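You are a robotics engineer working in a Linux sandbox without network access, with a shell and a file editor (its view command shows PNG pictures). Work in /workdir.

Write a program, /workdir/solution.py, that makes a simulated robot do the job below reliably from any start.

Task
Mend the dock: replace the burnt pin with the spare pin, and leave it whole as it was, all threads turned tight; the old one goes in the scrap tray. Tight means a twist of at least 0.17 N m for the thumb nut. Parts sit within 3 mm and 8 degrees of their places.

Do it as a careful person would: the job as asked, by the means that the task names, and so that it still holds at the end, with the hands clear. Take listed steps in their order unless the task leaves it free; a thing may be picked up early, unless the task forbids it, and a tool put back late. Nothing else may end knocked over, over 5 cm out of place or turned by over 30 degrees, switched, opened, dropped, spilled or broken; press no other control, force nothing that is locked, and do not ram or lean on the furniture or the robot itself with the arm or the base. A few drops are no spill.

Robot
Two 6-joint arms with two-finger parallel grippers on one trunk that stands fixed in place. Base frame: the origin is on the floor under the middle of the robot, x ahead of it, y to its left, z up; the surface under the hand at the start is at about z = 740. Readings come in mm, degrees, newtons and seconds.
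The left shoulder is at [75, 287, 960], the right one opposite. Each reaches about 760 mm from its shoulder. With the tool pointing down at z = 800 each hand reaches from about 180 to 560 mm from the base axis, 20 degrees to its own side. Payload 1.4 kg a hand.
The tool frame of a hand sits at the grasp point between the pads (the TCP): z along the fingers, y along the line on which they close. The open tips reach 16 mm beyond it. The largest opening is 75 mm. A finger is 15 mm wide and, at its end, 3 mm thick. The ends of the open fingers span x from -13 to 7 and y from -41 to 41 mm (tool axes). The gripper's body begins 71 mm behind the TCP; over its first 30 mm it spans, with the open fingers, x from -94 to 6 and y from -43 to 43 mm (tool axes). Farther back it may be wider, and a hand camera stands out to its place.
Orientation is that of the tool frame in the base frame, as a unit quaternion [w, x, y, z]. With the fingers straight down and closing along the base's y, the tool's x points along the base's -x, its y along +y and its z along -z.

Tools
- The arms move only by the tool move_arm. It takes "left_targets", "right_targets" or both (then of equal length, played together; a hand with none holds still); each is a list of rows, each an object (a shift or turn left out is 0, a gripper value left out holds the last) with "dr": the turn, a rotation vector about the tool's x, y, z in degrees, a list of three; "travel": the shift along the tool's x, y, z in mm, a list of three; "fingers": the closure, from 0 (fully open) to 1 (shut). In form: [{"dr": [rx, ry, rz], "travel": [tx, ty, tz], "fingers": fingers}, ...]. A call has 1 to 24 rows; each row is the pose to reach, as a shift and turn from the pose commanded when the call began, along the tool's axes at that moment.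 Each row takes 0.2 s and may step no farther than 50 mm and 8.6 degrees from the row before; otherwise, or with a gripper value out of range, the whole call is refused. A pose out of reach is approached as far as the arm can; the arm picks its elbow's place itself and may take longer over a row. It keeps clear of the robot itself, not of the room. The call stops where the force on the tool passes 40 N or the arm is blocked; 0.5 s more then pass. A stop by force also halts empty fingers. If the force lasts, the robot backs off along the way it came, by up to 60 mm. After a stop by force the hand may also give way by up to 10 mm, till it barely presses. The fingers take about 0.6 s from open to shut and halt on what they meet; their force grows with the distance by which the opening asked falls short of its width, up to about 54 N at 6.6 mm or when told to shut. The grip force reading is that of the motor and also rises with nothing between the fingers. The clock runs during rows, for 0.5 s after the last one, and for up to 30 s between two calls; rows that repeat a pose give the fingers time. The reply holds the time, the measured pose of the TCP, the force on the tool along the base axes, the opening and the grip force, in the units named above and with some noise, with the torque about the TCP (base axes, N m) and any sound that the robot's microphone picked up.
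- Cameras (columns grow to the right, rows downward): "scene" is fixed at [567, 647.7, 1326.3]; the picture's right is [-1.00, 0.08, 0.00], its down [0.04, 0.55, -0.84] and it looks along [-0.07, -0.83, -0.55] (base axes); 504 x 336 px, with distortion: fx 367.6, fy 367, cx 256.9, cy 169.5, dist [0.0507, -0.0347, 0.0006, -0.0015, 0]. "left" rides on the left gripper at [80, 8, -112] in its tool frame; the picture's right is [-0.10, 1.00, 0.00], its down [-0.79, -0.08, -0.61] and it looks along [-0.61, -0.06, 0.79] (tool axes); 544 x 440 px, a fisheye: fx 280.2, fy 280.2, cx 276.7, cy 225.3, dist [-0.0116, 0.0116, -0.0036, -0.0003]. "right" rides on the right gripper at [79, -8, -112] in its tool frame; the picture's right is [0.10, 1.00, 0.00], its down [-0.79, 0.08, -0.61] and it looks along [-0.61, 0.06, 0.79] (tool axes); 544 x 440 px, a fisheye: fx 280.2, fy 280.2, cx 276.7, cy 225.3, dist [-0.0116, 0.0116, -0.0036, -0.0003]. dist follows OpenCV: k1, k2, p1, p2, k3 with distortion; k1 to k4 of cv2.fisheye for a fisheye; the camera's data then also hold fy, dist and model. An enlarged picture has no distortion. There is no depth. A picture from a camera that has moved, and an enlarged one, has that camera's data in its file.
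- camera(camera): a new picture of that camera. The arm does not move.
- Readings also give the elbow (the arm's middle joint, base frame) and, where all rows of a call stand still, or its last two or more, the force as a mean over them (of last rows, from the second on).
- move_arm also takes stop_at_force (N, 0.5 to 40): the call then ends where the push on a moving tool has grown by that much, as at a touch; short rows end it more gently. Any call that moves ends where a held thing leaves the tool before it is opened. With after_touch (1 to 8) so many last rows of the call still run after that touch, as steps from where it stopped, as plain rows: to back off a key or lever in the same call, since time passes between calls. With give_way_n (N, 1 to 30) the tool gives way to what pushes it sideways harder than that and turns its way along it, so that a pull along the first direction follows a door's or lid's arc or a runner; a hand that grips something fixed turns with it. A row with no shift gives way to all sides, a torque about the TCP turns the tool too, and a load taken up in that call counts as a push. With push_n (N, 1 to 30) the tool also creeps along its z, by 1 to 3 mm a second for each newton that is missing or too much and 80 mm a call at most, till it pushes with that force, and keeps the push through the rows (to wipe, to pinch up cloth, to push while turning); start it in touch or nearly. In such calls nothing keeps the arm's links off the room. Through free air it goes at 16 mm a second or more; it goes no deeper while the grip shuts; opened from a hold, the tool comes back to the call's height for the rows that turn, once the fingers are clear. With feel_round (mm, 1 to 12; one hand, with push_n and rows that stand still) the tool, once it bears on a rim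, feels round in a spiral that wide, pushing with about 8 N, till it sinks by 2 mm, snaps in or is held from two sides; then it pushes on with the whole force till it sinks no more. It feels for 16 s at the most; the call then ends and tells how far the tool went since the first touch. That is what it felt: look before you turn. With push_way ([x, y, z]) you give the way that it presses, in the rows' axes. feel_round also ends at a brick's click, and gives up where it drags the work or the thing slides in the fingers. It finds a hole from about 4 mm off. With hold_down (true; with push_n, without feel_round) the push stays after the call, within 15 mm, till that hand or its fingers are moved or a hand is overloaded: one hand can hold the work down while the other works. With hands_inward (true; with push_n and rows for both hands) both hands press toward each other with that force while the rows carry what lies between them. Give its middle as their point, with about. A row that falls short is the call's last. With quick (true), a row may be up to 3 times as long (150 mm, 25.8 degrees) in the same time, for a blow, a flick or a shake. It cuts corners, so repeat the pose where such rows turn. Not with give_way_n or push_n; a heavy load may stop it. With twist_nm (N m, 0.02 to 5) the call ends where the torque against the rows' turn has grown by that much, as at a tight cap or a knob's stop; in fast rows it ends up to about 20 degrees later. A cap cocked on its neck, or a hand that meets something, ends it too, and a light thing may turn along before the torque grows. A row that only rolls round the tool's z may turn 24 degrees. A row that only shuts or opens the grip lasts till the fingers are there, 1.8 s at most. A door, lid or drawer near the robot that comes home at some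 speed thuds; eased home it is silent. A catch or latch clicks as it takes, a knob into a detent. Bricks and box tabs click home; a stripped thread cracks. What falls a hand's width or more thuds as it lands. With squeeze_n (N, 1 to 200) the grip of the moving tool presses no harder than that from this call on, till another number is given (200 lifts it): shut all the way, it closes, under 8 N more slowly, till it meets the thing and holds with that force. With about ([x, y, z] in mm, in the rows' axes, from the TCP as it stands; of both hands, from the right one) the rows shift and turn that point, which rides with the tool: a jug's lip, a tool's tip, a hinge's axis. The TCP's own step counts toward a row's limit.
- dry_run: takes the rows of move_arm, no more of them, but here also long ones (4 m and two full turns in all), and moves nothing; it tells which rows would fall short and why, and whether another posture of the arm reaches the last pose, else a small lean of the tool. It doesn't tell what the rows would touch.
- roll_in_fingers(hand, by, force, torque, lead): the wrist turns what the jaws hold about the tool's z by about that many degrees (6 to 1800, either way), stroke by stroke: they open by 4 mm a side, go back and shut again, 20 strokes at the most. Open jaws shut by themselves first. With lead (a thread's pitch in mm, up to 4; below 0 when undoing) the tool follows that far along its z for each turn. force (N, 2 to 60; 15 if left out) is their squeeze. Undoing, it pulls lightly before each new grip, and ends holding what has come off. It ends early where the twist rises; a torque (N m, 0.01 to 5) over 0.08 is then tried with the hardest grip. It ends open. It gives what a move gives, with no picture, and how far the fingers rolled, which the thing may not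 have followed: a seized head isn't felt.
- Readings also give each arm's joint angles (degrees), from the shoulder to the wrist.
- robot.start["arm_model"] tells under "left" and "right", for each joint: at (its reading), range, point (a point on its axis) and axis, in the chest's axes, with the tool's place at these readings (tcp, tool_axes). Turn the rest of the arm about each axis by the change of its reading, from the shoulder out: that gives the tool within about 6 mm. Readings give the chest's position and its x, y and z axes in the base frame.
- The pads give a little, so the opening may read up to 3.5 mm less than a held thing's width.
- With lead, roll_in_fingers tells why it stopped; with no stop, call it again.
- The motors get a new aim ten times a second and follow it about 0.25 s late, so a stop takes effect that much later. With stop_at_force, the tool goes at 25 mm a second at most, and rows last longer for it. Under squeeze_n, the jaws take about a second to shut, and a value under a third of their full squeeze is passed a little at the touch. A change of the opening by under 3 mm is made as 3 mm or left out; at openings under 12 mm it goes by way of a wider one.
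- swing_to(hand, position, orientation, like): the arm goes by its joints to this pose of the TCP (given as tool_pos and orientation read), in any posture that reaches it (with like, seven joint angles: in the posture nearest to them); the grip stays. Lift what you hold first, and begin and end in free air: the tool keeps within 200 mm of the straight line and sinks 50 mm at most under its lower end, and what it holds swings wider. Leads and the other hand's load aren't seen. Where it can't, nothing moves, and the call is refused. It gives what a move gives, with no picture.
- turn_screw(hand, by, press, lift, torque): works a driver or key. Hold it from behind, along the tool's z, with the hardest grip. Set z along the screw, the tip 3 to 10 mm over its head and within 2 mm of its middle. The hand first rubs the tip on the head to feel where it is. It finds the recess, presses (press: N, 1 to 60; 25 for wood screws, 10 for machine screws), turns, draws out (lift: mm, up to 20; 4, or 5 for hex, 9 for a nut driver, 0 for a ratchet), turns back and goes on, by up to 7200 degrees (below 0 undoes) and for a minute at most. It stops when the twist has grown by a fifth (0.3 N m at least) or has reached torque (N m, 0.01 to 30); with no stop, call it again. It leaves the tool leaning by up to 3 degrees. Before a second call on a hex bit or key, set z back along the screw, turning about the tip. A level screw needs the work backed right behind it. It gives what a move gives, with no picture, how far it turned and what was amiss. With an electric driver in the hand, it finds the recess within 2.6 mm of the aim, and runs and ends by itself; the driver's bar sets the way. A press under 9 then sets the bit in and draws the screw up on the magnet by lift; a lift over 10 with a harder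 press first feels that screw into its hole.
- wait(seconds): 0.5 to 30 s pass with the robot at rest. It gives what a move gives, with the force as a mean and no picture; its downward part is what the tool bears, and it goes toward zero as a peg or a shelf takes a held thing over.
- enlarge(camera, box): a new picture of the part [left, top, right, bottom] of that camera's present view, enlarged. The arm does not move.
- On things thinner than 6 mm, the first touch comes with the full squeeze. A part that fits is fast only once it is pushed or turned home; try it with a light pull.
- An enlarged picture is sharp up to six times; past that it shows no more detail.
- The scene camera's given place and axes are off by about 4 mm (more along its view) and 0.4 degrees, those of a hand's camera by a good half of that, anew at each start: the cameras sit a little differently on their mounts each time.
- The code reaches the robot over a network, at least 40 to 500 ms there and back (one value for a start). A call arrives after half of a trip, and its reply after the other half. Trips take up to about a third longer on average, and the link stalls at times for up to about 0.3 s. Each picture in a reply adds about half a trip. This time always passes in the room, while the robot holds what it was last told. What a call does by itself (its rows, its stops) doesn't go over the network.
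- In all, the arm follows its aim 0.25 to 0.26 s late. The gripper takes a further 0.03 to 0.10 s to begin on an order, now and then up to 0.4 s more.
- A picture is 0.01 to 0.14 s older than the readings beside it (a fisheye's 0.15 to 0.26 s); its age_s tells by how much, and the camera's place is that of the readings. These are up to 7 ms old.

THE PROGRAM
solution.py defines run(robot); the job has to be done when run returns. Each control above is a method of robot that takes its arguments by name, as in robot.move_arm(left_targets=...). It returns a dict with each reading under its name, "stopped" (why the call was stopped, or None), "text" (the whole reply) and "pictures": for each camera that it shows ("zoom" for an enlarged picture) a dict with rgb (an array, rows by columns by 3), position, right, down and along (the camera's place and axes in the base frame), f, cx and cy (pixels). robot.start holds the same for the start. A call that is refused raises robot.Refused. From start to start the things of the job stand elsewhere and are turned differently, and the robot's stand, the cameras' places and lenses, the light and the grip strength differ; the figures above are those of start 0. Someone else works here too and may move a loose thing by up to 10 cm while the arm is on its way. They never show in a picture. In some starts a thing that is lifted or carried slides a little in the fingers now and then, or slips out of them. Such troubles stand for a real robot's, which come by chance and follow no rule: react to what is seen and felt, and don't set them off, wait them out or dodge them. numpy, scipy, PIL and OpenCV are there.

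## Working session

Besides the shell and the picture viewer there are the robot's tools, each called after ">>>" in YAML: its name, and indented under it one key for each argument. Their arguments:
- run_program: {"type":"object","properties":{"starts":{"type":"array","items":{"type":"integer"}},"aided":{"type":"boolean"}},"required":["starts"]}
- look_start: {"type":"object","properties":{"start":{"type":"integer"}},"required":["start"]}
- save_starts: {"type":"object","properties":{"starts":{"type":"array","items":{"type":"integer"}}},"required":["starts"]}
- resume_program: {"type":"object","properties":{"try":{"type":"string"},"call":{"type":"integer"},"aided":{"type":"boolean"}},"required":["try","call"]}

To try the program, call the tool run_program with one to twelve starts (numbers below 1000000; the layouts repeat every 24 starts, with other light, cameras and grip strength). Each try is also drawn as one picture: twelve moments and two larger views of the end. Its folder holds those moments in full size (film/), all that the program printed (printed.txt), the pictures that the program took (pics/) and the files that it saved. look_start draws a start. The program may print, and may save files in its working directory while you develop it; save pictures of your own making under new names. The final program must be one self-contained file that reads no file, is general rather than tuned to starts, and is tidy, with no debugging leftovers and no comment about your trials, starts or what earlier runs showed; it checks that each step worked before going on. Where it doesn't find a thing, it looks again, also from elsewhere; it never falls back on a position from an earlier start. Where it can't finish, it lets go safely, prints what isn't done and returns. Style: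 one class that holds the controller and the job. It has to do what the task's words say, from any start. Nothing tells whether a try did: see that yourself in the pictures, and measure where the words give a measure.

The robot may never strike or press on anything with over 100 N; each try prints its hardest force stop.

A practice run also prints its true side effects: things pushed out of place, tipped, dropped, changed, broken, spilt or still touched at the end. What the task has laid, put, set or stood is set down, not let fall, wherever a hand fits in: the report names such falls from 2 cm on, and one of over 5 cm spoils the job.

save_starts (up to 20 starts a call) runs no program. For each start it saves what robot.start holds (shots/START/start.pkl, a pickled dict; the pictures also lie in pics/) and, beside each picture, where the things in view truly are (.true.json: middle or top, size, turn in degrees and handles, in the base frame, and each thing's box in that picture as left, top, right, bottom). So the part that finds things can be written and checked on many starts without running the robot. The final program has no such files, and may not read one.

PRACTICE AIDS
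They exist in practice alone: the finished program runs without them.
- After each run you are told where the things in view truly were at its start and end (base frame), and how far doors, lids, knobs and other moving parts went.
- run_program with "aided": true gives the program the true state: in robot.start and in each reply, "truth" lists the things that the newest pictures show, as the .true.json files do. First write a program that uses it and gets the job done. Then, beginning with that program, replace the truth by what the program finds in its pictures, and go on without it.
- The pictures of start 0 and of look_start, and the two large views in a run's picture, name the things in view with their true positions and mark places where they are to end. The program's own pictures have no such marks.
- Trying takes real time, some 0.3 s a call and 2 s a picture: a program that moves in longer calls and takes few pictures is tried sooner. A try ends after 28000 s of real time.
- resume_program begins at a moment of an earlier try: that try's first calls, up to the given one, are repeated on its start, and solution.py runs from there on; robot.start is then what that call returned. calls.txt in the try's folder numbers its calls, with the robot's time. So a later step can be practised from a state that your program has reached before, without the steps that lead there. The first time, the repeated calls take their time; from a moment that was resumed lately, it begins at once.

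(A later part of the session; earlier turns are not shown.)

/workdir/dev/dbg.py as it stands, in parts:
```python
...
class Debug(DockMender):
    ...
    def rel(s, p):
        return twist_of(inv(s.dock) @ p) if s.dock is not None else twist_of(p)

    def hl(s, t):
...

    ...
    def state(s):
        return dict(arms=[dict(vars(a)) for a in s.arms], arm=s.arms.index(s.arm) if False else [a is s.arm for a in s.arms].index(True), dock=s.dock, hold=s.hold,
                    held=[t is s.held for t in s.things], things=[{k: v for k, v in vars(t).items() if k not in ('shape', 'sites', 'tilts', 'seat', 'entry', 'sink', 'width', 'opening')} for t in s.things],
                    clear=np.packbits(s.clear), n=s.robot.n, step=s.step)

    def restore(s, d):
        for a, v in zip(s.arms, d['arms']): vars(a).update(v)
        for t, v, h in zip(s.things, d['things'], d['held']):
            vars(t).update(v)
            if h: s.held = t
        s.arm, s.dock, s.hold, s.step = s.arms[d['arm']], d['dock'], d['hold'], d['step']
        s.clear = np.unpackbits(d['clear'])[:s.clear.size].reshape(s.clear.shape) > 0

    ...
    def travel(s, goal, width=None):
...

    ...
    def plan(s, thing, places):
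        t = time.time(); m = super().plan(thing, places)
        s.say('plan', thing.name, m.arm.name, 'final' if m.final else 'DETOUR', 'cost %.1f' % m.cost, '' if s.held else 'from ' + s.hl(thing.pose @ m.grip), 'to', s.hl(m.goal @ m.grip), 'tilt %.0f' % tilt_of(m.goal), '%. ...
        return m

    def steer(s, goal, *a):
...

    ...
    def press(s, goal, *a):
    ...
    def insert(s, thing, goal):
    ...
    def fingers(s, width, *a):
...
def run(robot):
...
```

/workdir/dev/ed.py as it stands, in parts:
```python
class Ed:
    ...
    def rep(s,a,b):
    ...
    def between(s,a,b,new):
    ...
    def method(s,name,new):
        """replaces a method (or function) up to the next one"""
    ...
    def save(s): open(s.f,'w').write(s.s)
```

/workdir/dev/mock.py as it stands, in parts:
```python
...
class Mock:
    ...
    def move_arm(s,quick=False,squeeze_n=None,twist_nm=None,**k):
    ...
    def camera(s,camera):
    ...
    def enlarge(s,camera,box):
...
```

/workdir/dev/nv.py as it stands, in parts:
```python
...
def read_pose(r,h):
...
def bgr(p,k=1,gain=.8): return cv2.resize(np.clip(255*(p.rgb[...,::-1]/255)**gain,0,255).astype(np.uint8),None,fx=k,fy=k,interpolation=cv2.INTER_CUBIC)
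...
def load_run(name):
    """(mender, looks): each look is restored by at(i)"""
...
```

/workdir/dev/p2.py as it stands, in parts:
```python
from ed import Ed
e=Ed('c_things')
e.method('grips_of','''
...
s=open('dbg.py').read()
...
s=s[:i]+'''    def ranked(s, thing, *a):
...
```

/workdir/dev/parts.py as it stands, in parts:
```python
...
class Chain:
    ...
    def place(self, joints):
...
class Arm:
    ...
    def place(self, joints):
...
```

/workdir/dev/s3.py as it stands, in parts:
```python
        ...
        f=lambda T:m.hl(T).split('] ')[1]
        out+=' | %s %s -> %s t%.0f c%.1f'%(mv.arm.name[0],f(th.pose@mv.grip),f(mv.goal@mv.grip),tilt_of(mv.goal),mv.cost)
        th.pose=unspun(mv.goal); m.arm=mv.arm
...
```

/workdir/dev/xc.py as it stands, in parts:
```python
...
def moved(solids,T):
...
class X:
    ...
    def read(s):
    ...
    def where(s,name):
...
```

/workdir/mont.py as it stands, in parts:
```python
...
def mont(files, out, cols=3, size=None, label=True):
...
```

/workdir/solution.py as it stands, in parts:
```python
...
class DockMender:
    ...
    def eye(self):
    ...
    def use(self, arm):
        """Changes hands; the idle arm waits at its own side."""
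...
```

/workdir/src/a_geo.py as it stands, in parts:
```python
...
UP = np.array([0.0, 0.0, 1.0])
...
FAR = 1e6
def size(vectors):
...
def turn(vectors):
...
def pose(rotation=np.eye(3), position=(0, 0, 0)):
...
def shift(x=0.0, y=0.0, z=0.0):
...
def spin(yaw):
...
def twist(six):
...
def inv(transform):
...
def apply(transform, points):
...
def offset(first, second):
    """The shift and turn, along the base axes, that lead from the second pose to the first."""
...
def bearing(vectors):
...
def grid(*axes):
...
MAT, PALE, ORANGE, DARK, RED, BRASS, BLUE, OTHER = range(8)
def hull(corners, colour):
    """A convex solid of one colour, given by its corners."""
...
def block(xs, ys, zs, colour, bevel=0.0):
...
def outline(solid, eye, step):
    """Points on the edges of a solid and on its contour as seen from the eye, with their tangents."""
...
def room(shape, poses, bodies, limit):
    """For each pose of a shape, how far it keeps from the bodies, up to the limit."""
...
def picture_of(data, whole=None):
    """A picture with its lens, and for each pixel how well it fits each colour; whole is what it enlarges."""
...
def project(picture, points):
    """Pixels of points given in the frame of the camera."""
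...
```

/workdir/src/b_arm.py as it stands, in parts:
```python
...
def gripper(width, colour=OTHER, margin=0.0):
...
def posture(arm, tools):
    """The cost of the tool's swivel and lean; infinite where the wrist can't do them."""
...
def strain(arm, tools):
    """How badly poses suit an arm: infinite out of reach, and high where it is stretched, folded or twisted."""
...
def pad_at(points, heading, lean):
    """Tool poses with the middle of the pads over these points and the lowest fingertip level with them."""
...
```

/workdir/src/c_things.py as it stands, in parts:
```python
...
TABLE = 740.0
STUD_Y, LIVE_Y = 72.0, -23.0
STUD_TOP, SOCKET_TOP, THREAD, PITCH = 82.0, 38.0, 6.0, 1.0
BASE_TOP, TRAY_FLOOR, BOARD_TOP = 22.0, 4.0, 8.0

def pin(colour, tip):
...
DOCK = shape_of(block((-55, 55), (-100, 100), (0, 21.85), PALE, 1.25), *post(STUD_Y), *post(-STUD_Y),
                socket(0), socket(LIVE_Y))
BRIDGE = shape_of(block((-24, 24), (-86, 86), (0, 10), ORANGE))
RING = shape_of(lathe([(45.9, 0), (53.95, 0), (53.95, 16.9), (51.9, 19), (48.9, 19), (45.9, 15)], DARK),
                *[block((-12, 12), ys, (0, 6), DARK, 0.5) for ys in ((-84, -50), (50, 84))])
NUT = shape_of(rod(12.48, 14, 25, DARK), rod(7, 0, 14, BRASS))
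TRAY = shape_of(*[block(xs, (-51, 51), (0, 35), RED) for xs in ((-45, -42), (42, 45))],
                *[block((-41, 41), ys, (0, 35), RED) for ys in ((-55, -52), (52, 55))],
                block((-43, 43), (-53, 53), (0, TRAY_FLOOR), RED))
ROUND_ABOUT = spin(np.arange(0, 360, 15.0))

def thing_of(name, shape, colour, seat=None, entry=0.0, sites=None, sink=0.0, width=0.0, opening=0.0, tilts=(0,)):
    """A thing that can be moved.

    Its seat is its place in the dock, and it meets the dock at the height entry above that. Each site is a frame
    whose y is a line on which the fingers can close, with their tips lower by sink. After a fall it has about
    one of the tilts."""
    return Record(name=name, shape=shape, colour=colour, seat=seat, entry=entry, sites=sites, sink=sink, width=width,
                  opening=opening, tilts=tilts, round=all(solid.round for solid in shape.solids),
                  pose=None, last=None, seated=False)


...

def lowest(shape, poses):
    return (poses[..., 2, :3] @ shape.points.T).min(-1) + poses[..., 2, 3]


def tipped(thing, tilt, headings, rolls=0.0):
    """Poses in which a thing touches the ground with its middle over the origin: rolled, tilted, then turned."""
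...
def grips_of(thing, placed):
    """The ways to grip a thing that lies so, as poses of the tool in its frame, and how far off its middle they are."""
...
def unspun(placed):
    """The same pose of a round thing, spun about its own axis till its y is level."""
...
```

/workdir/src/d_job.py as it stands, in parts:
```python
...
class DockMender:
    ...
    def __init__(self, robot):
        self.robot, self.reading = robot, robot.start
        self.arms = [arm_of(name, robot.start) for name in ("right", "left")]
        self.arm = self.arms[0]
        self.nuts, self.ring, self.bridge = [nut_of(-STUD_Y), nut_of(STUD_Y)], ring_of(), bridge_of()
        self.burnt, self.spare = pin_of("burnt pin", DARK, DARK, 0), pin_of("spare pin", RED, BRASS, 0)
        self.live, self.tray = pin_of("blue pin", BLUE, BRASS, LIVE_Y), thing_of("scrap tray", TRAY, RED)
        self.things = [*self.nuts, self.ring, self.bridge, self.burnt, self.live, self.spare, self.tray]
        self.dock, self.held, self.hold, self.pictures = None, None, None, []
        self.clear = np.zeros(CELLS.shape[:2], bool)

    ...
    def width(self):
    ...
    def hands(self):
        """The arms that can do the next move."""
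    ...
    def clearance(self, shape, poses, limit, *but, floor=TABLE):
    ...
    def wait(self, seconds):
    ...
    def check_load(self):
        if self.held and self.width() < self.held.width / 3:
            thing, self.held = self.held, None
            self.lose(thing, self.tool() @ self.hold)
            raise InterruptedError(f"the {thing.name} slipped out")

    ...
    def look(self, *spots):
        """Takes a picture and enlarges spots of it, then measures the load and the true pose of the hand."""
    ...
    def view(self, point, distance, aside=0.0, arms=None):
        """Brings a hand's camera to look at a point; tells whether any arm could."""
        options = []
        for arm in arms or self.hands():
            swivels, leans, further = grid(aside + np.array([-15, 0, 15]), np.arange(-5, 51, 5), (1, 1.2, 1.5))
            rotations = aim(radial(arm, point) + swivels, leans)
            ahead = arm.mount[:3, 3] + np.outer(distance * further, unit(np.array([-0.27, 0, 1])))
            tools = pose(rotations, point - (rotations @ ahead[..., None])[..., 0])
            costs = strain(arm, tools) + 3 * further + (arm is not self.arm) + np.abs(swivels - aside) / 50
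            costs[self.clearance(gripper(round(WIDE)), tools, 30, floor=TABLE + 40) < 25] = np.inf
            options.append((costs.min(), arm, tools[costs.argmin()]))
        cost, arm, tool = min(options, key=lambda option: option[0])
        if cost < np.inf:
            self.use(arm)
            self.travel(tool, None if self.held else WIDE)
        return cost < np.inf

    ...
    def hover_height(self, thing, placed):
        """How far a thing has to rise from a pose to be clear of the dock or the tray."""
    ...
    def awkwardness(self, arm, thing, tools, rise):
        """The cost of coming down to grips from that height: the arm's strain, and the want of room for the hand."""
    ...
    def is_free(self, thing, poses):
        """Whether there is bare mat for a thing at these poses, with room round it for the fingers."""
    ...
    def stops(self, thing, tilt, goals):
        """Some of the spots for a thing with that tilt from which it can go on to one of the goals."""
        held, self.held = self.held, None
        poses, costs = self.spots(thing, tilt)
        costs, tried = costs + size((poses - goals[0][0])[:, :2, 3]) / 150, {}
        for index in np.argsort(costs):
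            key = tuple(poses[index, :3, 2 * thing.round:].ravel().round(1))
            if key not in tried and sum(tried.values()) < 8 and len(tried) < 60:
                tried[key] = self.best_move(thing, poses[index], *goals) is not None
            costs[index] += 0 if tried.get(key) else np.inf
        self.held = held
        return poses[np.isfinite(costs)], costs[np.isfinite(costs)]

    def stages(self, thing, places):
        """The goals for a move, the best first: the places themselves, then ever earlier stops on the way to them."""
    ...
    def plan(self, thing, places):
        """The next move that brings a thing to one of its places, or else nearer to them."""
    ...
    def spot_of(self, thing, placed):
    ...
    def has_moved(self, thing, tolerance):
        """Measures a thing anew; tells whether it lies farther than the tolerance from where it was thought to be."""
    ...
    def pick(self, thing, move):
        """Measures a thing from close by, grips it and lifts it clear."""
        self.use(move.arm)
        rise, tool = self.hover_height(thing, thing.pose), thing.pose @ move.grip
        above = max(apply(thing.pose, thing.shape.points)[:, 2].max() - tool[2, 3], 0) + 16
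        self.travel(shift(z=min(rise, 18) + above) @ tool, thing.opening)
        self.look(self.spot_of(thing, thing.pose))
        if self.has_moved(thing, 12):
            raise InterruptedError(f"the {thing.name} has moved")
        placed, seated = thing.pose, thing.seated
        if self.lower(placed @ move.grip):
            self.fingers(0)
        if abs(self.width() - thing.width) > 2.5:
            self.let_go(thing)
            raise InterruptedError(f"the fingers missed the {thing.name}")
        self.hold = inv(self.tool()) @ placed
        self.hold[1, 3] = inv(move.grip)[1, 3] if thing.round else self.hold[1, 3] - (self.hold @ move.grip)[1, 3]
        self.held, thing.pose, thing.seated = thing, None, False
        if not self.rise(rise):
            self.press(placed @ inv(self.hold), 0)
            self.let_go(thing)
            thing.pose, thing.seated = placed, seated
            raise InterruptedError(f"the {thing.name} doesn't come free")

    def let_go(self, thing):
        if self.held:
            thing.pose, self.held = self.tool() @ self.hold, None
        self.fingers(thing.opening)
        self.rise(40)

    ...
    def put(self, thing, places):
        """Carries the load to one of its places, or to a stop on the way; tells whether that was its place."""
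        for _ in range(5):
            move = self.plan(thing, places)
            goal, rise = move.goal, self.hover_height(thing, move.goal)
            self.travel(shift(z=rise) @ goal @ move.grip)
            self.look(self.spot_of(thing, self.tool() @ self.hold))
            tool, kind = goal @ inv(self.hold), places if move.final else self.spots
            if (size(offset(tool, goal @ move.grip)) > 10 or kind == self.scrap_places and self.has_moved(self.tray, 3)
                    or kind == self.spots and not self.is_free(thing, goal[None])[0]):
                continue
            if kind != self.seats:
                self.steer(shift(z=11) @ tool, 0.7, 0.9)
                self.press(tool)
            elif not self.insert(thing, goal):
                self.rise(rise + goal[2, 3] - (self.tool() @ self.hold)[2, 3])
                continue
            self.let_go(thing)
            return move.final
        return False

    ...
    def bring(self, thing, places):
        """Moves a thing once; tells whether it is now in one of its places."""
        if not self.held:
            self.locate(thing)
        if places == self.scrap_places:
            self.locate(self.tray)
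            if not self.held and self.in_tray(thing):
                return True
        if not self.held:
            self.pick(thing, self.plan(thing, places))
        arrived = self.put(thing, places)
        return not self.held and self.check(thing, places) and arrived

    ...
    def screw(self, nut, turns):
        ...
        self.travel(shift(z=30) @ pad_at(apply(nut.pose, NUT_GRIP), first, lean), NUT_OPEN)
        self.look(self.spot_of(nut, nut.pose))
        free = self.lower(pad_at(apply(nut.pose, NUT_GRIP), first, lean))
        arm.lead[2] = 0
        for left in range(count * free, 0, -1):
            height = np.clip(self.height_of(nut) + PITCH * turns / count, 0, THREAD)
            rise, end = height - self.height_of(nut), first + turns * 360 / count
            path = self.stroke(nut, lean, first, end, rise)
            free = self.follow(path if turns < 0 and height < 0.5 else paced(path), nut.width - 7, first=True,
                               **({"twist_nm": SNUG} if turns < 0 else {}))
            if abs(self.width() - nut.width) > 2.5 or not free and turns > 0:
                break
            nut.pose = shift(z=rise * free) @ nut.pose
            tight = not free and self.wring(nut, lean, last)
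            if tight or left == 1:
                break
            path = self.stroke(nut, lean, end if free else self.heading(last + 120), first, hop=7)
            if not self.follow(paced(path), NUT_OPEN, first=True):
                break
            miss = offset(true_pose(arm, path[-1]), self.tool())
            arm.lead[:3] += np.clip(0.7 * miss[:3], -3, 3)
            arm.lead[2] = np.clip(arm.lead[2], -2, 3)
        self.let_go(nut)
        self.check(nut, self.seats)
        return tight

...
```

```bash
cd /workdir/dev; export OMP_NUM_THREADS=1 OPENBLAS_NUM_THREADS=1; cat > s4.py <<'E'
exec(open('nv.py').read())
m,L,at=load_run('016_start29'); at(222); th=m.spare
for t in m.things: print(t.name,m.rel(t.pose).round())
for x,y,h in ((-37,-159,147),(-166,6,167)):
    P=unspun(shift(*(m.dock@shift(x,y))[:3,3])@spin(h)@shift(22)@tipped(th,90,0)[0]); th.pose=P
    g,o=grips_of(th,P); T=P@g
    for t,a,b,c in zip(T,strain(m.arm,T),m.clearance(gripper(28),T,9,th),m.awkwardness(m.arm,th,T,22)): print(m.hl(t),'%.1f %.1f %.1f'%(a,b,c))
import cProfile,pstats
cProfile.run("try: m.plan(th,m.seats)\nexcept RuntimeError: pass",'/tmp/prof'); pstats.Stats('/tmp/prof').sort_stats('cumtime').print_stats(16)
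E
python3 s4.py | cut -c1-170
```

```text
thumb nut [-112.   45.    1.    0.    0.   30.]
thumb nut [-108.  106.    1.    0.    0.    0.]
ring [-116. -177.    0.    0.    0.   -0.]
bridge [-188.  110.    3.   -0.    0.   -0.]
burnt pin [ 65. 302.   5.   0.  -0.  60.]
blue pin [  0. -23.  22.   0.   0.   0.]
spare pin [-108.  -42.   -4.   -0.   -0.  -11.]
scrap tray [ 60. 301.   1.  -0.   2.  -0.]
p[ -52.7  -148.06   17.34] h-33 l-45 inf -10.2 inf
p[ -53.58 -147.45   18.09] h-33 l-38 inf -3.4 inf
p[ -54.53 -146.79   18.56] h-33 l-30 2.2 -3.6 inf
p[ -55.54 -146.08   18.73] h-33 l-23 1.2 -3.9 inf
p[ -56.59 -145.35   18.61] h-33 l-15 0.8 -3.5 inf
p[ -57.66 -144.6    18.2 ] h-33 l-7 0.5 -3.2 inf
p[ -58.74 -143.85   17.5 ] h-33 l-0 0.2 -3.7 inf
p[ -59.81 -143.11   18.15] h-33 l7 0.1 -3.5 inf
p[ -60.84 -142.39   18.51] h-33 l15 0.1 -3.5 inf
p[ -61.82 -141.71   18.58] h-33 l23 0.3 -3.8 inf
p[ -62.73 -141.07   18.36] h-33 l30 0.6 -4.0 inf
p[ -63.57 -140.49   17.85] h-33 l38 1.0 -4.0 inf
p[ -64.3  -139.97   17.06] h-33 l45 1.5 -3.9 inf
p[ -64.93 -139.54   16.  ] h-33 l52 2.0 -3.9 inf
p[ -63.14 -140.78   17.34] h-213 l-45 inf -10.2 inf
p[ -62.27 -141.39   18.09] h-213 l-38 inf -4.0 inf
p[ -61.31 -142.06   18.56] h-213 l-30 inf -3.9 inf
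p[ -60.3  -142.76   18.73] h-213 l-22 inf -3.9 inf
p[ -59.25 -143.49   18.61] h-213 l-15 inf -4.0 inf
p[ -58.18 -144.24   18.2 ] h-213 l-7 inf -4.0 inf
p[ -57.1  -144.99   17.5 ] h-213 l-0 inf -4.0 inf
p[ -56.04 -145.73   18.15] h-213 l7 inf -4.0 inf
p[ -55.01 -146.45   18.51] h-213 l15 inf -3.9 inf
p[ -54.02 -147.14   18.58] h-213 l22 inf -3.9 inf
p[ -53.11 -147.78   18.36] h-213 l30 inf -3.7 inf
p[ -52.28 -148.36   17.85] h-213 l37 inf -4.0 inf
p[ -51.54 -148.87   17.06] h-213 l45 inf -3.7 inf
p[ -50.91 -149.31   16.  ] h-213 l52 inf -3.8 inf
p[-184.5    10.91   17.34] h-13 l-45 3.0 -10.5 inf
p[-185.53   11.18   18.09] h-13 l-37 2.4 -4.8 inf
p[-186.65   11.48   18.56] h-13 l-30 1.8 -4.8 inf
p[-187.84   11.8    18.73] h-13 l-22 1.3 -4.8 inf
p[-189.08   12.13   18.61] h-13 l-15 0.8 -3.8 inf
p[-190.34   12.46   18.2 ] h-13 l-7 0.6 -4.9 inf
p[-191.61   12.8    17.5 ] h-13 l-0 0.6 -4.4 inf
p[-192.87   13.13   18.15] h-13 l7 0.6 -4.2 inf
p[-194.08   13.46   18.51] h-13 l15 0.7 -4.5 inf
p[-195.24   13.76   18.58] h-13 l22 inf -4.3 inf
p[-196.32   14.05   18.36] h-13 l30 inf -4.7 inf
p[-197.3    14.31   17.85] h-13 l37 inf -4.7 inf
p[-198.16   14.54   17.06] h-13 l45 inf -4.2 inf
p[-198.9    14.74   16.  ] h-13 l52 inf -4.8 inf
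p[-196.8    14.18   17.34] h-193 l-45 inf -10.2 inf
p[-195.76   13.9    18.09] h-193 l-37 inf -4.1 inf
p[-194.64   13.6    18.56] h-193 l-30 inf -4.6 inf
p[-193.45   13.29   18.73] h-193 l-22 inf -4.2 inf
p[-192.21   12.96   18.61] h-193 l-15 inf -4.6 inf
p[-190.95   12.62   18.2 ] h-193 l-7 inf -4.3 inf
p[-189.68   12.29   17.5 ] h-193 l0 inf -4.9 inf
p[-188.43   11.95   18.15] h-193 l7 inf -4.4 inf
p[-187.21   11.63   18.51] h-193 l15 inf -4.6 inf
p[-186.05   11.32   18.58] h-193 l22 inf -4.9 inf
p[-184.98   11.04   18.36] h-193 l30 inf -4.8 inf
p[-184.     10.78   17.85] h-193 l37 inf -4.8 inf
p[-183.13   10.55   17.06] h-193 l45 inf -5.5 inf
p[-182.39   10.35   16.  ] h-193 l52 inf -10.3 inf
Thu Dec 24 02:46:19 2026    /tmp/prof

         3503016 function calls in 34.190 seconds

   Ordered by: cumulative time
   List reduced from 198 to 16 due to restriction <16>

   ncalls  tottime  percall  cumtime  percall filename:lineno(function)
        1    0.000    0.000   34.190   34.190 {built-in method builtins.exec}
        1    0.000    0.000   34.190   34.190 <string>:1(<module>)
        1    0.000    0.000   34.190   34.190 <string>:973(plan)
        1    0.000    0.000   34.190   34.190 <string>:602(plan)
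       29    0.042    0.001   33.897    1.169 <string>:522(best_move)
        6    0.000    0.000   33.503    5.584 <string>:593(stages)
        2    0.006    0.003   33.369   16.685 <string>:580(stops)
      124    0.050    0.000   31.918    0.257 <string>:510(awkwardness)
      645    0.304    0.000   27.661    0.043 <string>:248(room)
      496    0.011    0.000   25.767    0.052 <string>:73(clearance)
     9508    8.862    0.001   22.566    0.002 <string>:235(distance)
    68114    0.201    0.000   11.343    0.000 <string>:24(size)
   143984    9.786    0.000    9.786    0.000 {method 'reduce' of 'numpy.ufunc' objects}
      248    0.012    0.000    6.008    0.024 <string>:119(strain)
      248    0.034    0.000    5.905    0.024 <string>:101(joints_for)
```

```bash
cd /workdir/dev; export OMP_NUM_THREADS=1 OPENBLAS_NUM_THREADS=1; cat > p3.py <<'E'
from ed import Ed
e=Ed('a_geo')
e.rep("    return np.linalg.norm(vectors, axis=-1)","    return np.sqrt(np.einsum(\"...i,...i\", vectors, vectors))")
e.rep('''    points = np.vstack([outline(solid, solid.centre + (FAR, 0, 0), 3.0)[0] for solid in solids])
''','''    points = [outline(solid, solid.centre + (FAR, 0, 0), np.clip(solid.radius / 9, 3, 9))[0] for solid in solids]
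    points = np.vstack(points + [solid.corners for solid in solids if not solid.round])
''')
e.rep("planes=planes, lines=lines, centre=corners.mean(0),","planes=planes, lines=lines, corners=corners, centre=corners.mean(0),")
e.rep("    points = np.vstack(points + [solid","    points = np.vstack(points + [solid")
e.rep("    return Record(solids=solids, points=points, centre=centre, radius=size(points - centre).max())","    return Record(solids=solids, points=points, centre=centre, radius=size(points - centre).max(),\n                  box=(points.min(0), points.max(0)))")
e.rep("    close = size(points - shape.centre) < shape.radius + limit\n","    close = ((points > shape.box[0] - limit) & (points < shape.box[1] + limit)).all(-1)\n")
e.save()
E
python3 p3.py; python3 s4.py | cut -c1-170 | tail -22; python3 - <<'E'
exec(open('nv.py').read())
print([len(s.points) for s in (gripper(28),DOCK,RING,BRIDGE,NUT,TRAY)])
E
```

```text
   Ordered by: cumulative time
   List reduced from 198 to 16 due to restriction <16>

   ncalls  tottime  percall  cumtime  percall filename:lineno(function)
        1    0.000    0.000   21.186   21.186 {built-in method builtins.exec}
        1    0.000    0.000   21.186   21.186 <string>:1(<module>)
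        1    0.000    0.000   21.186   21.186 <string>:973(plan)
        1    0.000    0.000   21.186   21.186 <string>:602(plan)
       29    0.048    0.002   20.969    0.723 <string>:522(best_move)
        6    0.000    0.000   20.458    3.410 <string>:593(stages)
        2    0.008    0.004   20.357   10.179 <string>:580(stops)
      124    0.051    0.000   19.487    0.157 <string>:510(awkwardness)
      645    0.298    0.000   13.962    0.022 <string>:250(room)
      496    0.011    0.000   12.640    0.025 <string>:73(clearance)
     9508    5.229    0.001   10.298    0.001 <string>:237(distance)
      248    0.013    0.000    6.704    0.027 <string>:119(strain)
      248    0.037    0.000    6.592    0.027 <string>:101(joints_for)
      248    0.762    0.003    6.449    0.026 <string>:58(solve)
    85222    3.220    0.000    3.220    0.000 {method 'reduce' of 'numpy.ufunc' objects}
     4164    1.411    0.000    3.203    0.001 <string>:45(links)


[682, 804, 671, 108, 94, 508]
```

```bash
cd /workdir/dev; export OMP_NUM_THREADS=1 OPENBLAS_NUM_THREADS=1; cat > p4.py <<'E'
from ed import Ed
e=Ed('c_things')
e.between('def thing_of(','def lowest(','''def grasp_of(sites, sink, width, opening):
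    """A way to grip. Each site is a frame whose y is a line on which the fingers close, with their tips lower by sink."""
    return Record(sites=sites, sink=sink, width=width, opening=opening)


def thing_of(name, shape, colour, seat=None, entry=0.0, grasps=(), tilts=(0,)):
    """A thing that can be moved.

    Its seat is its place in the dock, and it meets the dock at the height entry above that. The first of its
    grasps is the usual one. After a fall it has about one of the tilts."""
    return Record(name=name, shape=shape, colour=colour, seat=seat, entry=entry, grasps=grasps, tilts=tilts,
                  round=all(solid.round for solid in shape.solids), pose=None, last=None, seated=False)


def end_to_end(length):
    return grasp_of(shift(z=length / 2) @ twist([[0, 0, 0, 90, 0, 0], [0, 0, 0, -90, 0, 0]]), 5.5, length, length + 14)


def pin_of(name, colour, tip, y):
    grasps = [grasp_of(ROUND_ABOUT @ shift(z=25.5), 5.5, 14, 28), end_to_end(44)]
    return thing_of(name, pin(colour, tip), colour, shift(0, y, BASE_TOP), SOCKET_TOP - BASE_TOP, grasps, (0, 90))


def nut_of(y):
    grasps = [grasp_of(ROUND_ABOUT @ shift(z=20), 4.5, NUT_WIDTH, 42), end_to_end(25)]
    return thing_of("thumb nut", NUT, DARK, shift(0, y, 70), STUD_TOP - 70, grasps, (0, 69, 90, 180))


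def ring_of():
    sites = np.concatenate([ROUND_ABOUT @ shift(0, y, 12.5) for y in (-50, 50)])
    return thing_of("ring", RING, DARK, shift(z=64), STUD_TOP - 64, [grasp_of(sites, 5, 7.5, 26)], (0, 22, 45))


def bridge_of():
    sites = np.concatenate([shift(0, np.arange(-60, 61, 15.0), 5) @ spin(yaw) for yaw in (-90, 90)])
    return thing_of("bridge", BRIDGE, ORANGE, shift(z=54), STUD_TOP - 54, [grasp_of(sites, 3, 48, 68)], (0, 22, 45))


''')
e.rep("THREAD, PITCH = 82.0, 38.0, 6.0, 1.0","THREAD, PITCH, NUT_WIDTH = 82.0, 38.0, 6.0, 1.0, 24.0").rep("BASE_TOP, TRAY_FLOOR, BOARD_TOP = 22.0, 4.0, 8.0","BASE_TOP, TRAY_FLOOR = 22.0, 4.0")
e.method('grips_of','''
def grips_of(thing, grasp, placed):
    """The poses of the tool, in the frame of a thing that lies so, in which it can use a grasp, and their costs."""
    sites = placed @ grasp.sites
    sites = sites[np.abs(sites[:, 2, 1]) < (0.4 if thing.round else 0.6)]
    index, leans = grid(np.arange(len(sites)), np.arange(-45, 53, 7.5))
    points, ways = sites[index, :3, 3], sites[index, :3, 1]
    sinks = np.minimum(grasp.sink, points[:, 2] - lowest(thing.shape, placed) - 1.5)
    tools = pad_at(np.outer(-sinks, UP), bearing(ways) - 90, leans)
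    grips = inv(placed) @ pose(turn(np.degrees(np.cross(tools[:, :3, 1], ways))), points) @ tools
    off_middle = np.abs(np.cross(apply(placed, thing.shape.centre) - points, ways)[:, 2])
    costs = off_middle / 40 + 3 * np.abs(ways[:, 2]) + 4 * (grasp is not thing.grasps[0])
    free = room(gripper(grasp.opening), grips, [(thing.shape, np.eye(4))], 3) > 2
    return grips[free], costs[free]
''')
e.save()
e=Ed('d_job')
e.rep("self.dock, self.held, self.hold, self.pictures = None, None, None, []","self.dock, self.held, self.hold, self.grasp, self.pictures = None, None, None, None, []")
e.rep("self.held.width / 3","self.grasp.width / 3")
e.method('awkwardness','''
    def awkwardness(self, arm, thing, grasp, tools, rise):
        """The cost of coming down to grips from that height: the arm's strain, and the want of room for the hand."""
        costs = np.where(lowest(gripper(grasp.opening), tools) > TABLE - 3, posture(arm, tools), np.inf)
        for height in (0, rise + 8):
            good = np.isfinite(costs)
            costs[good] = np.maximum(costs[good], strain(arm, shift(z=height) @ tools[good]))
        for height, need, limit in ((0, -4 if self.held else 0.7, 2), (8, 1, 14), (rise / 2, 1, 2), (rise, 1, 2)):
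            good = np.isfinite(costs)
            gaps = self.clearance(gripper(grasp.opening), shift(z=height) @ tools[good], limit, thing)
            costs[good] += np.where(gaps < need, np.inf, (limit - gaps) / 5)
        return costs
''')
e.method('best_move','''
    def best_move(self, thing, placed, goals, costs, margin=0.4):
        """The cheapest arm, grip and goal, within a margin, for taking a thing from a pose to a goal; or None."""
        best, rise = None, self.hover_height(thing, goals[0])
        for grasp, arm in product([self.grasp] if self.held else thing.grasps, self.hands()):
            if best and margin == np.inf:
                break
            if self.held:
                grips, first = inv(self.hold)[None], np.zeros(1)
            else:
                grips, first = grips_of(thing, grasp, placed)
                first += self.awkwardness(arm, thing, grasp, placed @ grips, self.hover_height(thing, placed))
                first += 0.7 * (arm is not self.arm)
            grip, goal = grid(np.flatnonzero(np.isfinite(first)), np.arange(len(goals)))
            squared = spin((thing.round and grasp is thing.grasps[0]) * (90 - bearing(grips[:, :3, 1])))
            tools = goals[goal] @ (squared @ grips)[grip]
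            bounds = first[grip] + costs[goal] + posture(arm, tools)
            order = np.argsort(bounds)[:min(2400, np.isfinite(bounds).sum())]
            for batch in np.array_split(order, range(150, len(order), 150)):
                if not len(batch) or best and bounds[batch[0]] > best.cost - margin:
                    break
                total = first[grip[batch]] + costs[goal[batch]] + self.awkwardness(arm, thing, grasp, tools[batch], rise)
                if total.min() < (best.cost if best else np.inf):
                    choice = batch[total.argmin()]
                    best = Record(cost=total.min(), arm=arm, grasp=grasp, grip=grips[grip[choice]],
                                  goal=goals[goal[choice]] @ squared[grip[choice]])
        return best
''')
e.rep("self.best_move(thing, poses[index], *goals) is not None","self.best_move(thing, poses[index], *goals, np.inf) is not None")
e.rep('''        self.use(move.arm)
        rise, tool =''','''        self.use(move.arm)
        self.grasp = move.grasp
        rise, tool =''')
e.rep("@ tool, thing.opening)","@ tool, self.grasp.opening)").rep("abs(self.width() - thing.width)","abs(self.width() - self.grasp.width)")
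e.rep("self.fingers(thing.opening)","self.fingers(self.grasp.opening)")
e.s=e.s.replace("nut.width","NUT_WIDTH").replace("self.let_go(thing)","self.let_go()").replace("self.let_go(nut)","self.let_go()")
e.rep('''    def let_go(self, thing):
        if self.held:
            thing.pose, self.held = self.tool() @ self.hold, None''','''    def let_go(self):
        if self.held:
            self.held.pose = self.tool() @ self.hold
        self.held = None''')
e.rep('''        self.use(arm)
        first, last''','''        self.use(arm)
        self.grasp = nut.grasps[0]
        first, last''')
e.method('put','''
    def put(self, thing, places, move=None):
        """Carries the load to one of its places, or to a stop on the way; tells whether that was its place."""
        for attempt in range(5):
            move = self.plan(thing, places) if attempt or not move else move
            goal, rise = move.goal, self.hover_height(thing, move.goal)
            self.travel(shift(z=rise) @ goal @ move.grip)
            self.look(self.spot_of(thing, self.tool() @ self.hold))
            tool, kind = goal @ inv(self.hold), places if move.final else self.spots
            if (size(offset(tool, goal @ move.grip)) > 10 or kind == self.scrap_places and self.has_moved(self.tray, 3)
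                    or kind == self.spots and not self.is_free(thing, goal[None])[0]):
                continue
            if kind != self.seats:
                self.steer(shift(z=11) @ tool, 0.7, 0.9)
                self.press(tool)
            elif not self.insert(thing, goal):
                self.rise(rise + goal[2, 3] - (self.tool() @ self.hold)[2, 3])
                continue
            self.let_go()
            return move.final
        return False
''')
e.rep('''        if not self.held:
            self.pick(thing, self.plan(thing, places))
        arrived = self.put(thing, places)
''','''        move = self.plan(thing, places)
        if not self.held:
            self.pick(thing, move)
        arrived = self.put(thing, places, move)
''')
e.save()
s=open('dbg.py').read()
s=s.replace("'shape', 'sites', 'tilts', 'seat', 'entry', 'sink', 'width', 'opening'","'shape', 'grasps', 'tilts', 'seat', 'entry'")
s=s.replace("            if h: s.held = t\n","            if h: s.held, s.grasp = t, t.grasps[d.get('grasp', 0)]\n")
s=s.replace("clear=np.packbits(s.clear),","grasp=int(bool(s.held) and s.grasp is not s.held.grasps[0]), clear=np.packbits(s.clear),")
s=s.replace("'cost %.1f' % m.cost,","'cost %.1f w%d' % (m.cost, m.grasp.width),")
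open('dbg.py','w').write(s)
E
python3 p4.py; sed -i "s/c%.1f'%(mv.arm.name\[0\],/c%.1f w%d'%(mv.arm.name[0],/; s/,mv.cost)$/,mv.cost,mv.grasp.width)/" s3.py
timeout 280 python3 s3.py 016_start29 222 spare 90 20 > /tmp/o1 & timeout 280 python3 s3.py 016_start29 413 nut 180 10 > /tmp/o2; wait; cat /tmp/o1 /tmp/o2
```

```text
[-50. 163.   7.] h54:  | r h54 l15 -> h2 l15 t90 c4.9 w14 | r h2 l-38 -> h-268 l52 t0 c6.3 w14 10s
[123. -85.   7.] h154:  | r h-26 l23 -> h47 l23 t90 c4.3 w14 | r h47 l45 -> h-223 l-45 t0 c8.2 w14 11s
[ -37. -159.    7.] h147:  FAIL 11s
[-132.   -3.    7.] h-5:  | r h-5 l7 -> h2 l8 t90 c4.8 w14 | r h2 l-38 -> h-268 l52 t0 c6.3 w14 9s
[129.  96.   7.] h-163:  | r h17 l38 -> h47 l38 t90 c5.2 w14 | r h47 l45 -> h-223 l-45 t0 c8.2 w14 10s
[ -19. -138.    7.] h-134:  | r h46 l45 -> h-223 l-45 t0 c8.1 w14 0s
[29. 56. 29.] h-28:  | r h-28 l23 -> h-268 l23 t90 c5.4 w14 | l h-88 l45 -> h-178 l-45 t0 c8.0 w14 | r h32 l7 -> h-268 l7 t0 c1.8 w14 17s
[-166.    6.    7.] h167:  | l h-103 l30 -> h-43 l30 t90 c10.0 w44 | r h47 l45 -> h-223 l-45 t0 c8.9 w14 8s
[-22. -77.  29.] h-56:  | r h-56 l-36 -> h-268 l53 t0 c8.5 w14 0s
[-37.  26.  29.] h-87:  | r h-267 l45 -> h-223 l-45 t0 c8.3 w14 0s
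[ 97. 147.   7.] h172:  | r h-8 l45 -> h-223 l-45 t0 c7.2 w14 0s
[ -99. -180.    7.] h-126:  | r h54 l-0 -> h47 l-0 t90 c5.2 w14 | r h47 l45 -> h-223 l-45 t0 c8.2 w14 8s
[ 35. 113.   7.] h103:  | l h-77 l30 -> h-43 l30 t90 c5.2 w14 | r h-223 l-38 -> h-268 l53 t0 c8.2 w14 7s
[-139.   76.    7.] h-68:  | l h22 l37 -> h-43 l37 t90 c10.8 w44 | r h47 l45 -> h-223 l-45 t0 c8.9 w14 7s
[ 130. -142.    7.] h175:  | r h-5 l15 -> h47 l15 t90 c4.2 w14 | r h47 l45 -> h-223 l-45 t0 c8.2 w14 8s
[105. -19.   7.] h-146:  | r h34 l15 -> h47 l15 t90 c4.1 w14 | r h47 l45 -> h-223 l-45 t0 c8.2 w14 10s
[ 76. 173.   7.] h-120:  | r h60 l30 -> h47 l30 t90 c4.8 w14 | r h47 l45 -> h-223 l-45 t0 c8.2 w14 11s
[  56. -155.    7.] h-61:  | r h-241 l-7 -> h47 l-7 t90 c4.8 w14 | r h47 l45 -> h-223 l-45 t0 c8.2 w14 10s
[-138.  -70.    7.] h116:  | r h-64 l45 -> h-223 l-45 t0 c7.7 w14 0s
[  39. -142.    7.] h145:  | r h-35 l-0 -> h47 l0 t90 c4.7 w14 | r h47 l45 -> h-223 l-45 t0 c8.2 w14 11s
```

```bash
cd /workdir/dev; export OMP_NUM_THREADS=1 OPENBLAS_NUM_THREADS=1; cat > s5.py <<'E'
exec(open('nv.py').read())
m,L,at=load_run('016_start29'); at(413); th=m.nuts[0]
th.pose=m.dock@shift(-100,-100)@tipped(th,180,0)[0]
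t=time.time()
for k,(g,c) in enumerate(m.stages(th,m.seats)):
    print(k,len(g),'%.1f'%(time.time()-t),flush=True)
    mv=m.best_move(th,th.pose,g,c) if len(g) else None
    print('  ',mv and (m.hl(th.pose@mv.grip),m.hl(mv.goal@mv.grip)),'%.1f'%(time.time()-t),flush=True)
E
timeout 200 python3 s5.py; cat > /workdir/solution.py <<'E'
import numpy as np
def run(robot):
    robot.move_arm(left_targets=[{"travel":[-8*k,14*k,5*k]} for k in range(1,11)])
    robot.wait(seconds=2)
    r=robot.camera(camera="scene"); p=r["pictures"]["scene"]
    def zoom(r):
        d=np.array(r["left_tool_pos"])+(0,0,80)-p["position"]
        u,v=p["cx"]+p["f"]*d@p["right"]/(d@p["along"]),p["cy"]+p["f"]*d@p["down"]/(d@p["along"])
        print(r["left_tool_pos"],r["left_orientation"],u,v)
        robot.enlarge(camera="scene",box=[int(max(0,u-85)),int(max(0,v-85)),int(min(503,u+85)),int(min(335,v+85))])
    zoom(robot.wait(seconds=0.5))
    robot.move_arm(left_targets=[{"dr":[0,0,8*k]} for k in range(1,11)])
    zoom(robot.wait(seconds=2))
E
```

```text
0 24 0.0
   None 0.5
1 96 4.7
   None 5.1
2 720 5.1
   None 5.6
3 16 9.4
   None 9.9
4 400 9.9
   None 11.2
5 0 97.5
   None 97.5
6 720 97.6
   ('p[-103.43 -100.92   18.51] h17 l15', 'p[-114.5    26.3    18.51] h2 l15') 101.3
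```

>>> run_program:
  starts: [0]

```text
start 0: the program ran to its end; ended at 12 s after 8 calls; force stops 0; side effects: none; picture: runs/018_start0/film.png
truly, at the start (base frame, mm): spare pin middle [400.0, -263.0, 762.0], turned 66.0 degrees; insulating bridge middle [500.0, -150.0, 799.0], turned -90.0 degrees; dock ring middle [500.0, -150.0, 814.0], turned -90.0 degrees; thumb nut middle [500.0, -78.0, 823.0], turned -90.0 degrees; thumb nut middle [500.0, -222.0, 823.0], turned -90.0 degrees; dock scrap top [560.0, 150.0, 744.0], turned -90.0 degrees; spares board middle [540.0, -350.0, 750.0], turned -90.0 degrees; scrap tray middle [560.0, 150.0, 757.0], turned -90.0 degrees
truly, at the end (base frame, mm): spare pin middle [400.0, -263.0, 762.0], turned 66.0 degrees; insulating bridge middle [500.0, -150.0, 799.0], turned -90.0 degrees; dock ring middle [500.0, -150.0, 814.0], turned -90.0 degrees; thumb nut middle [500.0, -78.0, 823.0], turned -90.0 degrees; thumb nut middle [500.0, -222.0, 823.0], turned -90.0 degrees; dock scrap top [560.0, 150.0, 744.0], turned -90.0 degrees; scrap tray middle [560.0, 150.0, 757.0], turned -90.0 degrees; spares board middle [540.0, -350.0, 750.0], turned -90.0 degrees
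[343.8, 218.3, 942.3] [0.009, 0.002, 1.0, -0.002] 385.4789754526097 176.18519984178
[345.8, 217.8, 941.1] [0.007, 0.642, 0.767, 0.0] 383.8713326579116 176.72899469656286
```

```bash
cd /workdir/dev; ls ../runs/018_start0/pics; cat > s6.py <<'E'
exec(open('nv.py').read())
from PIL import Image
ims=[]
fl=sorted(glob.glob('/workdir/runs/018_start0/pics/*zoom.png'))
for f,(p,q) in zip(fl,(([343.8, 218.3, 942.3],[0.009, 0.002, 1.0, -0.002]),([345.8, 217.8, 941.1],[0.007, 0.642, 0.767, 0.0]))):
    j=json.load(open(f[:-3]+'json')); j['rgb']=np.array(Image.open(f).convert('RGB')); P=picture_of(j)
    eye=pose(P.axes,j['position']); T=read_pose({'left_orientation':q,'left_tool_pos':p},'left')
    im=bgr(P,1.2,.6); ims.append(im.copy())
    for so in gripper(75).solids:
        for a,b in so.lines:
            u=project(P,apply(inv(eye)@T,[a,b]))*1.2; cv2.line(im,tuple(u[0].astype(int)),tuple(u[1].astype(int)),(0,255,255),1)
    ims.append(im)
mont(ims,'/tmp/a.png',2)
E
python3 s6.py
```

```text
000_left.json
000_left.png
000_right.json
000_right.png
000_scene.json
000_scene.png
004_scene.json
004_scene.png
006_zoom.json
006_zoom.png
010_zoom.json
010_zoom.png
```

View /tmp/a.png

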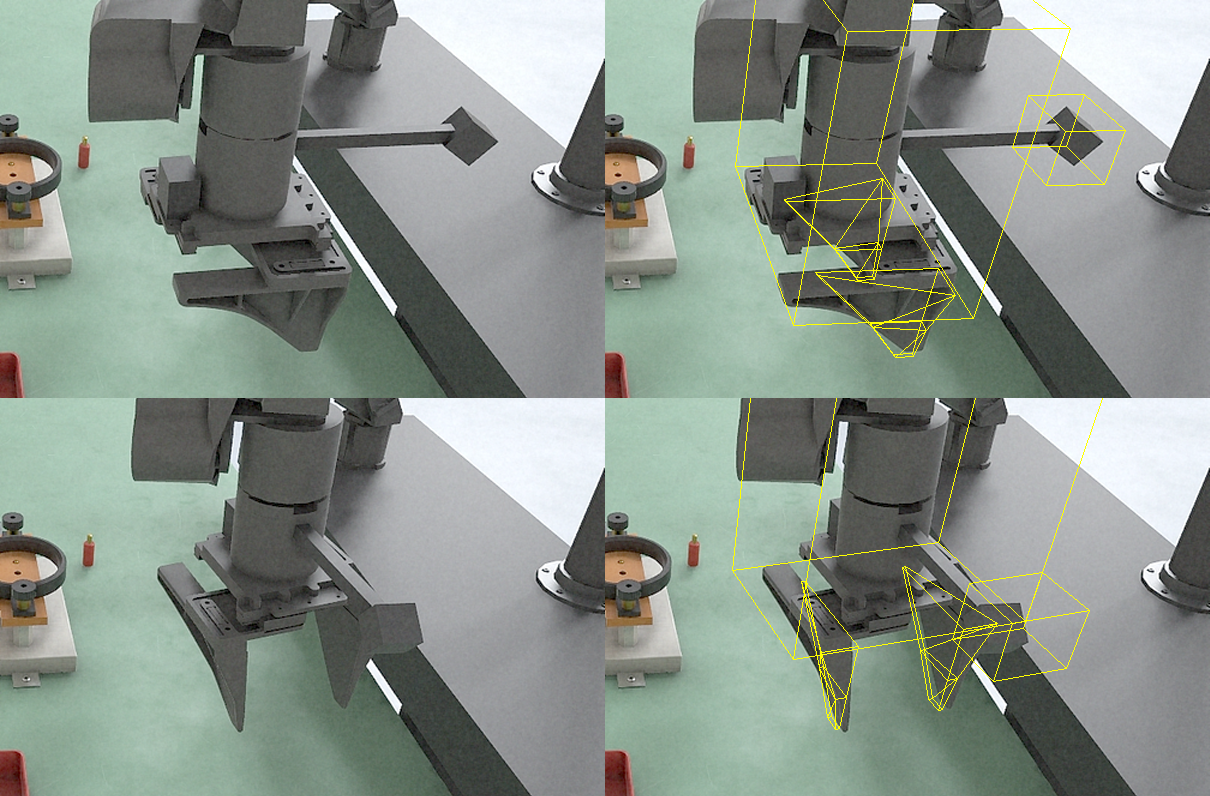

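```bash
cd /workdir/dev; export OMP_NUM_THREADS=1 OPENBLAS_NUM_THREADS=1; cat > p5.py <<'E'
from ed import Ed
e=Ed('a_geo')
e.rep("                  box=(points.min(0), points.max(0)))","                  box=(points.min(0), points.max(0)), outermost=points[ConvexHull(points).vertices])")
e.save()
e=Ed('b_arm')
e.rep('''    solids = [block((-94, 9), (-45 - width / 2, 45 + width / 2), (-230, -55), OTHER),
              block((68, 104), (-22, 22), (-140, -103), OTHER)]
''','''    camera = [(x, y, z) for x, z in ((90, -102), (107, -124), (85, -141), (9, -135), (9, -121)) for y in (-23, 23)]
    solids = [block((-94, 9), (-45 - width / 2, 45 + width / 2), (-230, -55), OTHER),
              hull([(x, y, z) for x, y, z in camera if x > 9] + [(68, y, -119) for y in (-23, 23)], OTHER)]
''')
e.between("    camera = [(x, y, z)","    for side in (-1, 1):",'''    camera = [(x, y, z) for x, z in ((90, -102), (107, -124), (85, -141), (68, -119)) for y in (-23, 23)]
    solids = [block((-94, 9), (-45 - width / 2, 45 + width / 2), (-230, -55), OTHER), hull(camera, OTHER)]
''')
e.save()
e=Ed('c_things')
e.rep("@ shape.points.T).min(-1)","@ shape.outermost.T).min(-1)")
e.save()
e=Ed('d_job')
e.rep('''        costs = np.where(lowest(gripper(grasp.opening), tools) > TABLE - 3, posture(arm, tools), np.inf)
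''','''        costs = posture(arm, tools)
''')
e.rep('''            bounds = first[grip] + costs[goal] + posture(arm, tools)
''','''            bounds = first[grip] + costs[goal] + posture(arm, tools)
            bounds[lowest(gripper(grasp.opening), tools) < TABLE - 2] = np.inf
''')
e.save()
E
python3 p5.py; timeout 250 python3 s3.py 016_start29 413 nut 69 14 > /tmp/o1 & timeout 250 python3 s3.py 016_start29 413 nut 180 6 > /tmp/o2; wait; cat /tmp/o1 /tmp/o2; python3 - <<'E'
exec(open('nv.py').read())
G=gripper(28); print(len(G.outermost),len(RING.outermost))
E
```

```text
[-43. 171.   7.] h54:  | l h54 l-15 -> h-58 l54 t0 c3.6 w24 0s
[114. -81.   7.] h154:  | r h-26 l22 -> h-88 l-46 t0 c4.9 w24 0s
[-180.  104.    7.] h-164:  | r h16 l-0 -> h-43 l21 t90 c1.6 w24 | r h-223 l-30 -> h77 l60 t0 c4.2 w24 8s
[ -45. -153.    7.] h147:  | r h-33 l37 -> h-73 l-32 t0 c3.6 w24 0s
[-135.  -83.    7.] h-88:  | r h-268 l53 -> h-268 l-16 t0 c3.0 w24 0s
[-122.   -5.    7.] h-5:  | r h-5 l22 -> h-223 l2 t90 c2.1 w24 | r h-223 l-30 -> h77 l60 t0 c4.2 w24 8s
[119.  93.   7.] h-163:  | r h17 l22 -> h-88 l-47 t0 c6.1 w24 0s
[-123. -134.    7.] h-9:  | r h-3 l-15 -> h77 l53 t0 c4.1 w24 0s
[ -27. -145.    7.] h-134:  | r h46 l45 -> h-73 l-24 t0 c3.0 w24 0s
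[38. 51. 29.] h-28:  FAIL 11s
[-176.    8.    7.] h167:  | r h-13 l15 -> h-88 l-54 t0 c5.2 w24 0s
[-187.   66.    7.] h-51:  | r h-231 l45 -> h-73 l-24 t0 c2.9 w24 0s
[-17. -86.  29.] h-56:  FAIL 13s
[-37.  16.  29.] h-87:  FAIL 13s
[-36. 180.  25.] h54:  | r h9 l52 -> h-223 l-38 t90 c6.0 w24 | r h-223 l7 -> h2 l7 t90 c1.8 w24 | l h-178 l-30 -> h-58 l60 t0 c4.9 w24 19s
[104. -75.  25.] h154:  | r h79 l53 -> h-223 l-38 t90 c6.2 w24 | r h-223 l8 -> h2 l7 t90 c1.8 w24 | l h-178 l-30 -> h-58 l60 t0 c4.9 w24 17s
[-191.  101.   25.] h-164:  | r h-254 l-38 -> h-43 l53 t90 c6.1 w24 | r h-223 l7 -> h2 l7 t90 c1.8 w24 | l h-178 l-30 -> h-58 l60 t0 c4.9 w24 20s
[ -55. -146.   25.] h147:  | r h-63 l-37 -> h-43 l53 t90 c6.2 w24 | r h-223 l7 -> h2 l7 t90 c1.8 w24 | l h-178 l-30 -> h-58 l60 t0 c4.9 w24 17s
[-135.  -95.   25.] h-88:  | r h-43 l-38 -> h-43 l53 t90 c6.1 w24 | r h-223 l7 -> h2 l7 t90 c1.8 w24 | l h-178 l-30 -> h-58 l60 t0 c4.9 w24 18s
[-110.   -6.   25.] h-5:  | r h-50 l52 -> h-223 l-38 t90 c6.3 w24 | r h-223 l7 -> h2 l7 t90 c1.8 w24 | l h-178 l-30 -> h-58 l60 t0 c4.9 w24 19s
16 125
```

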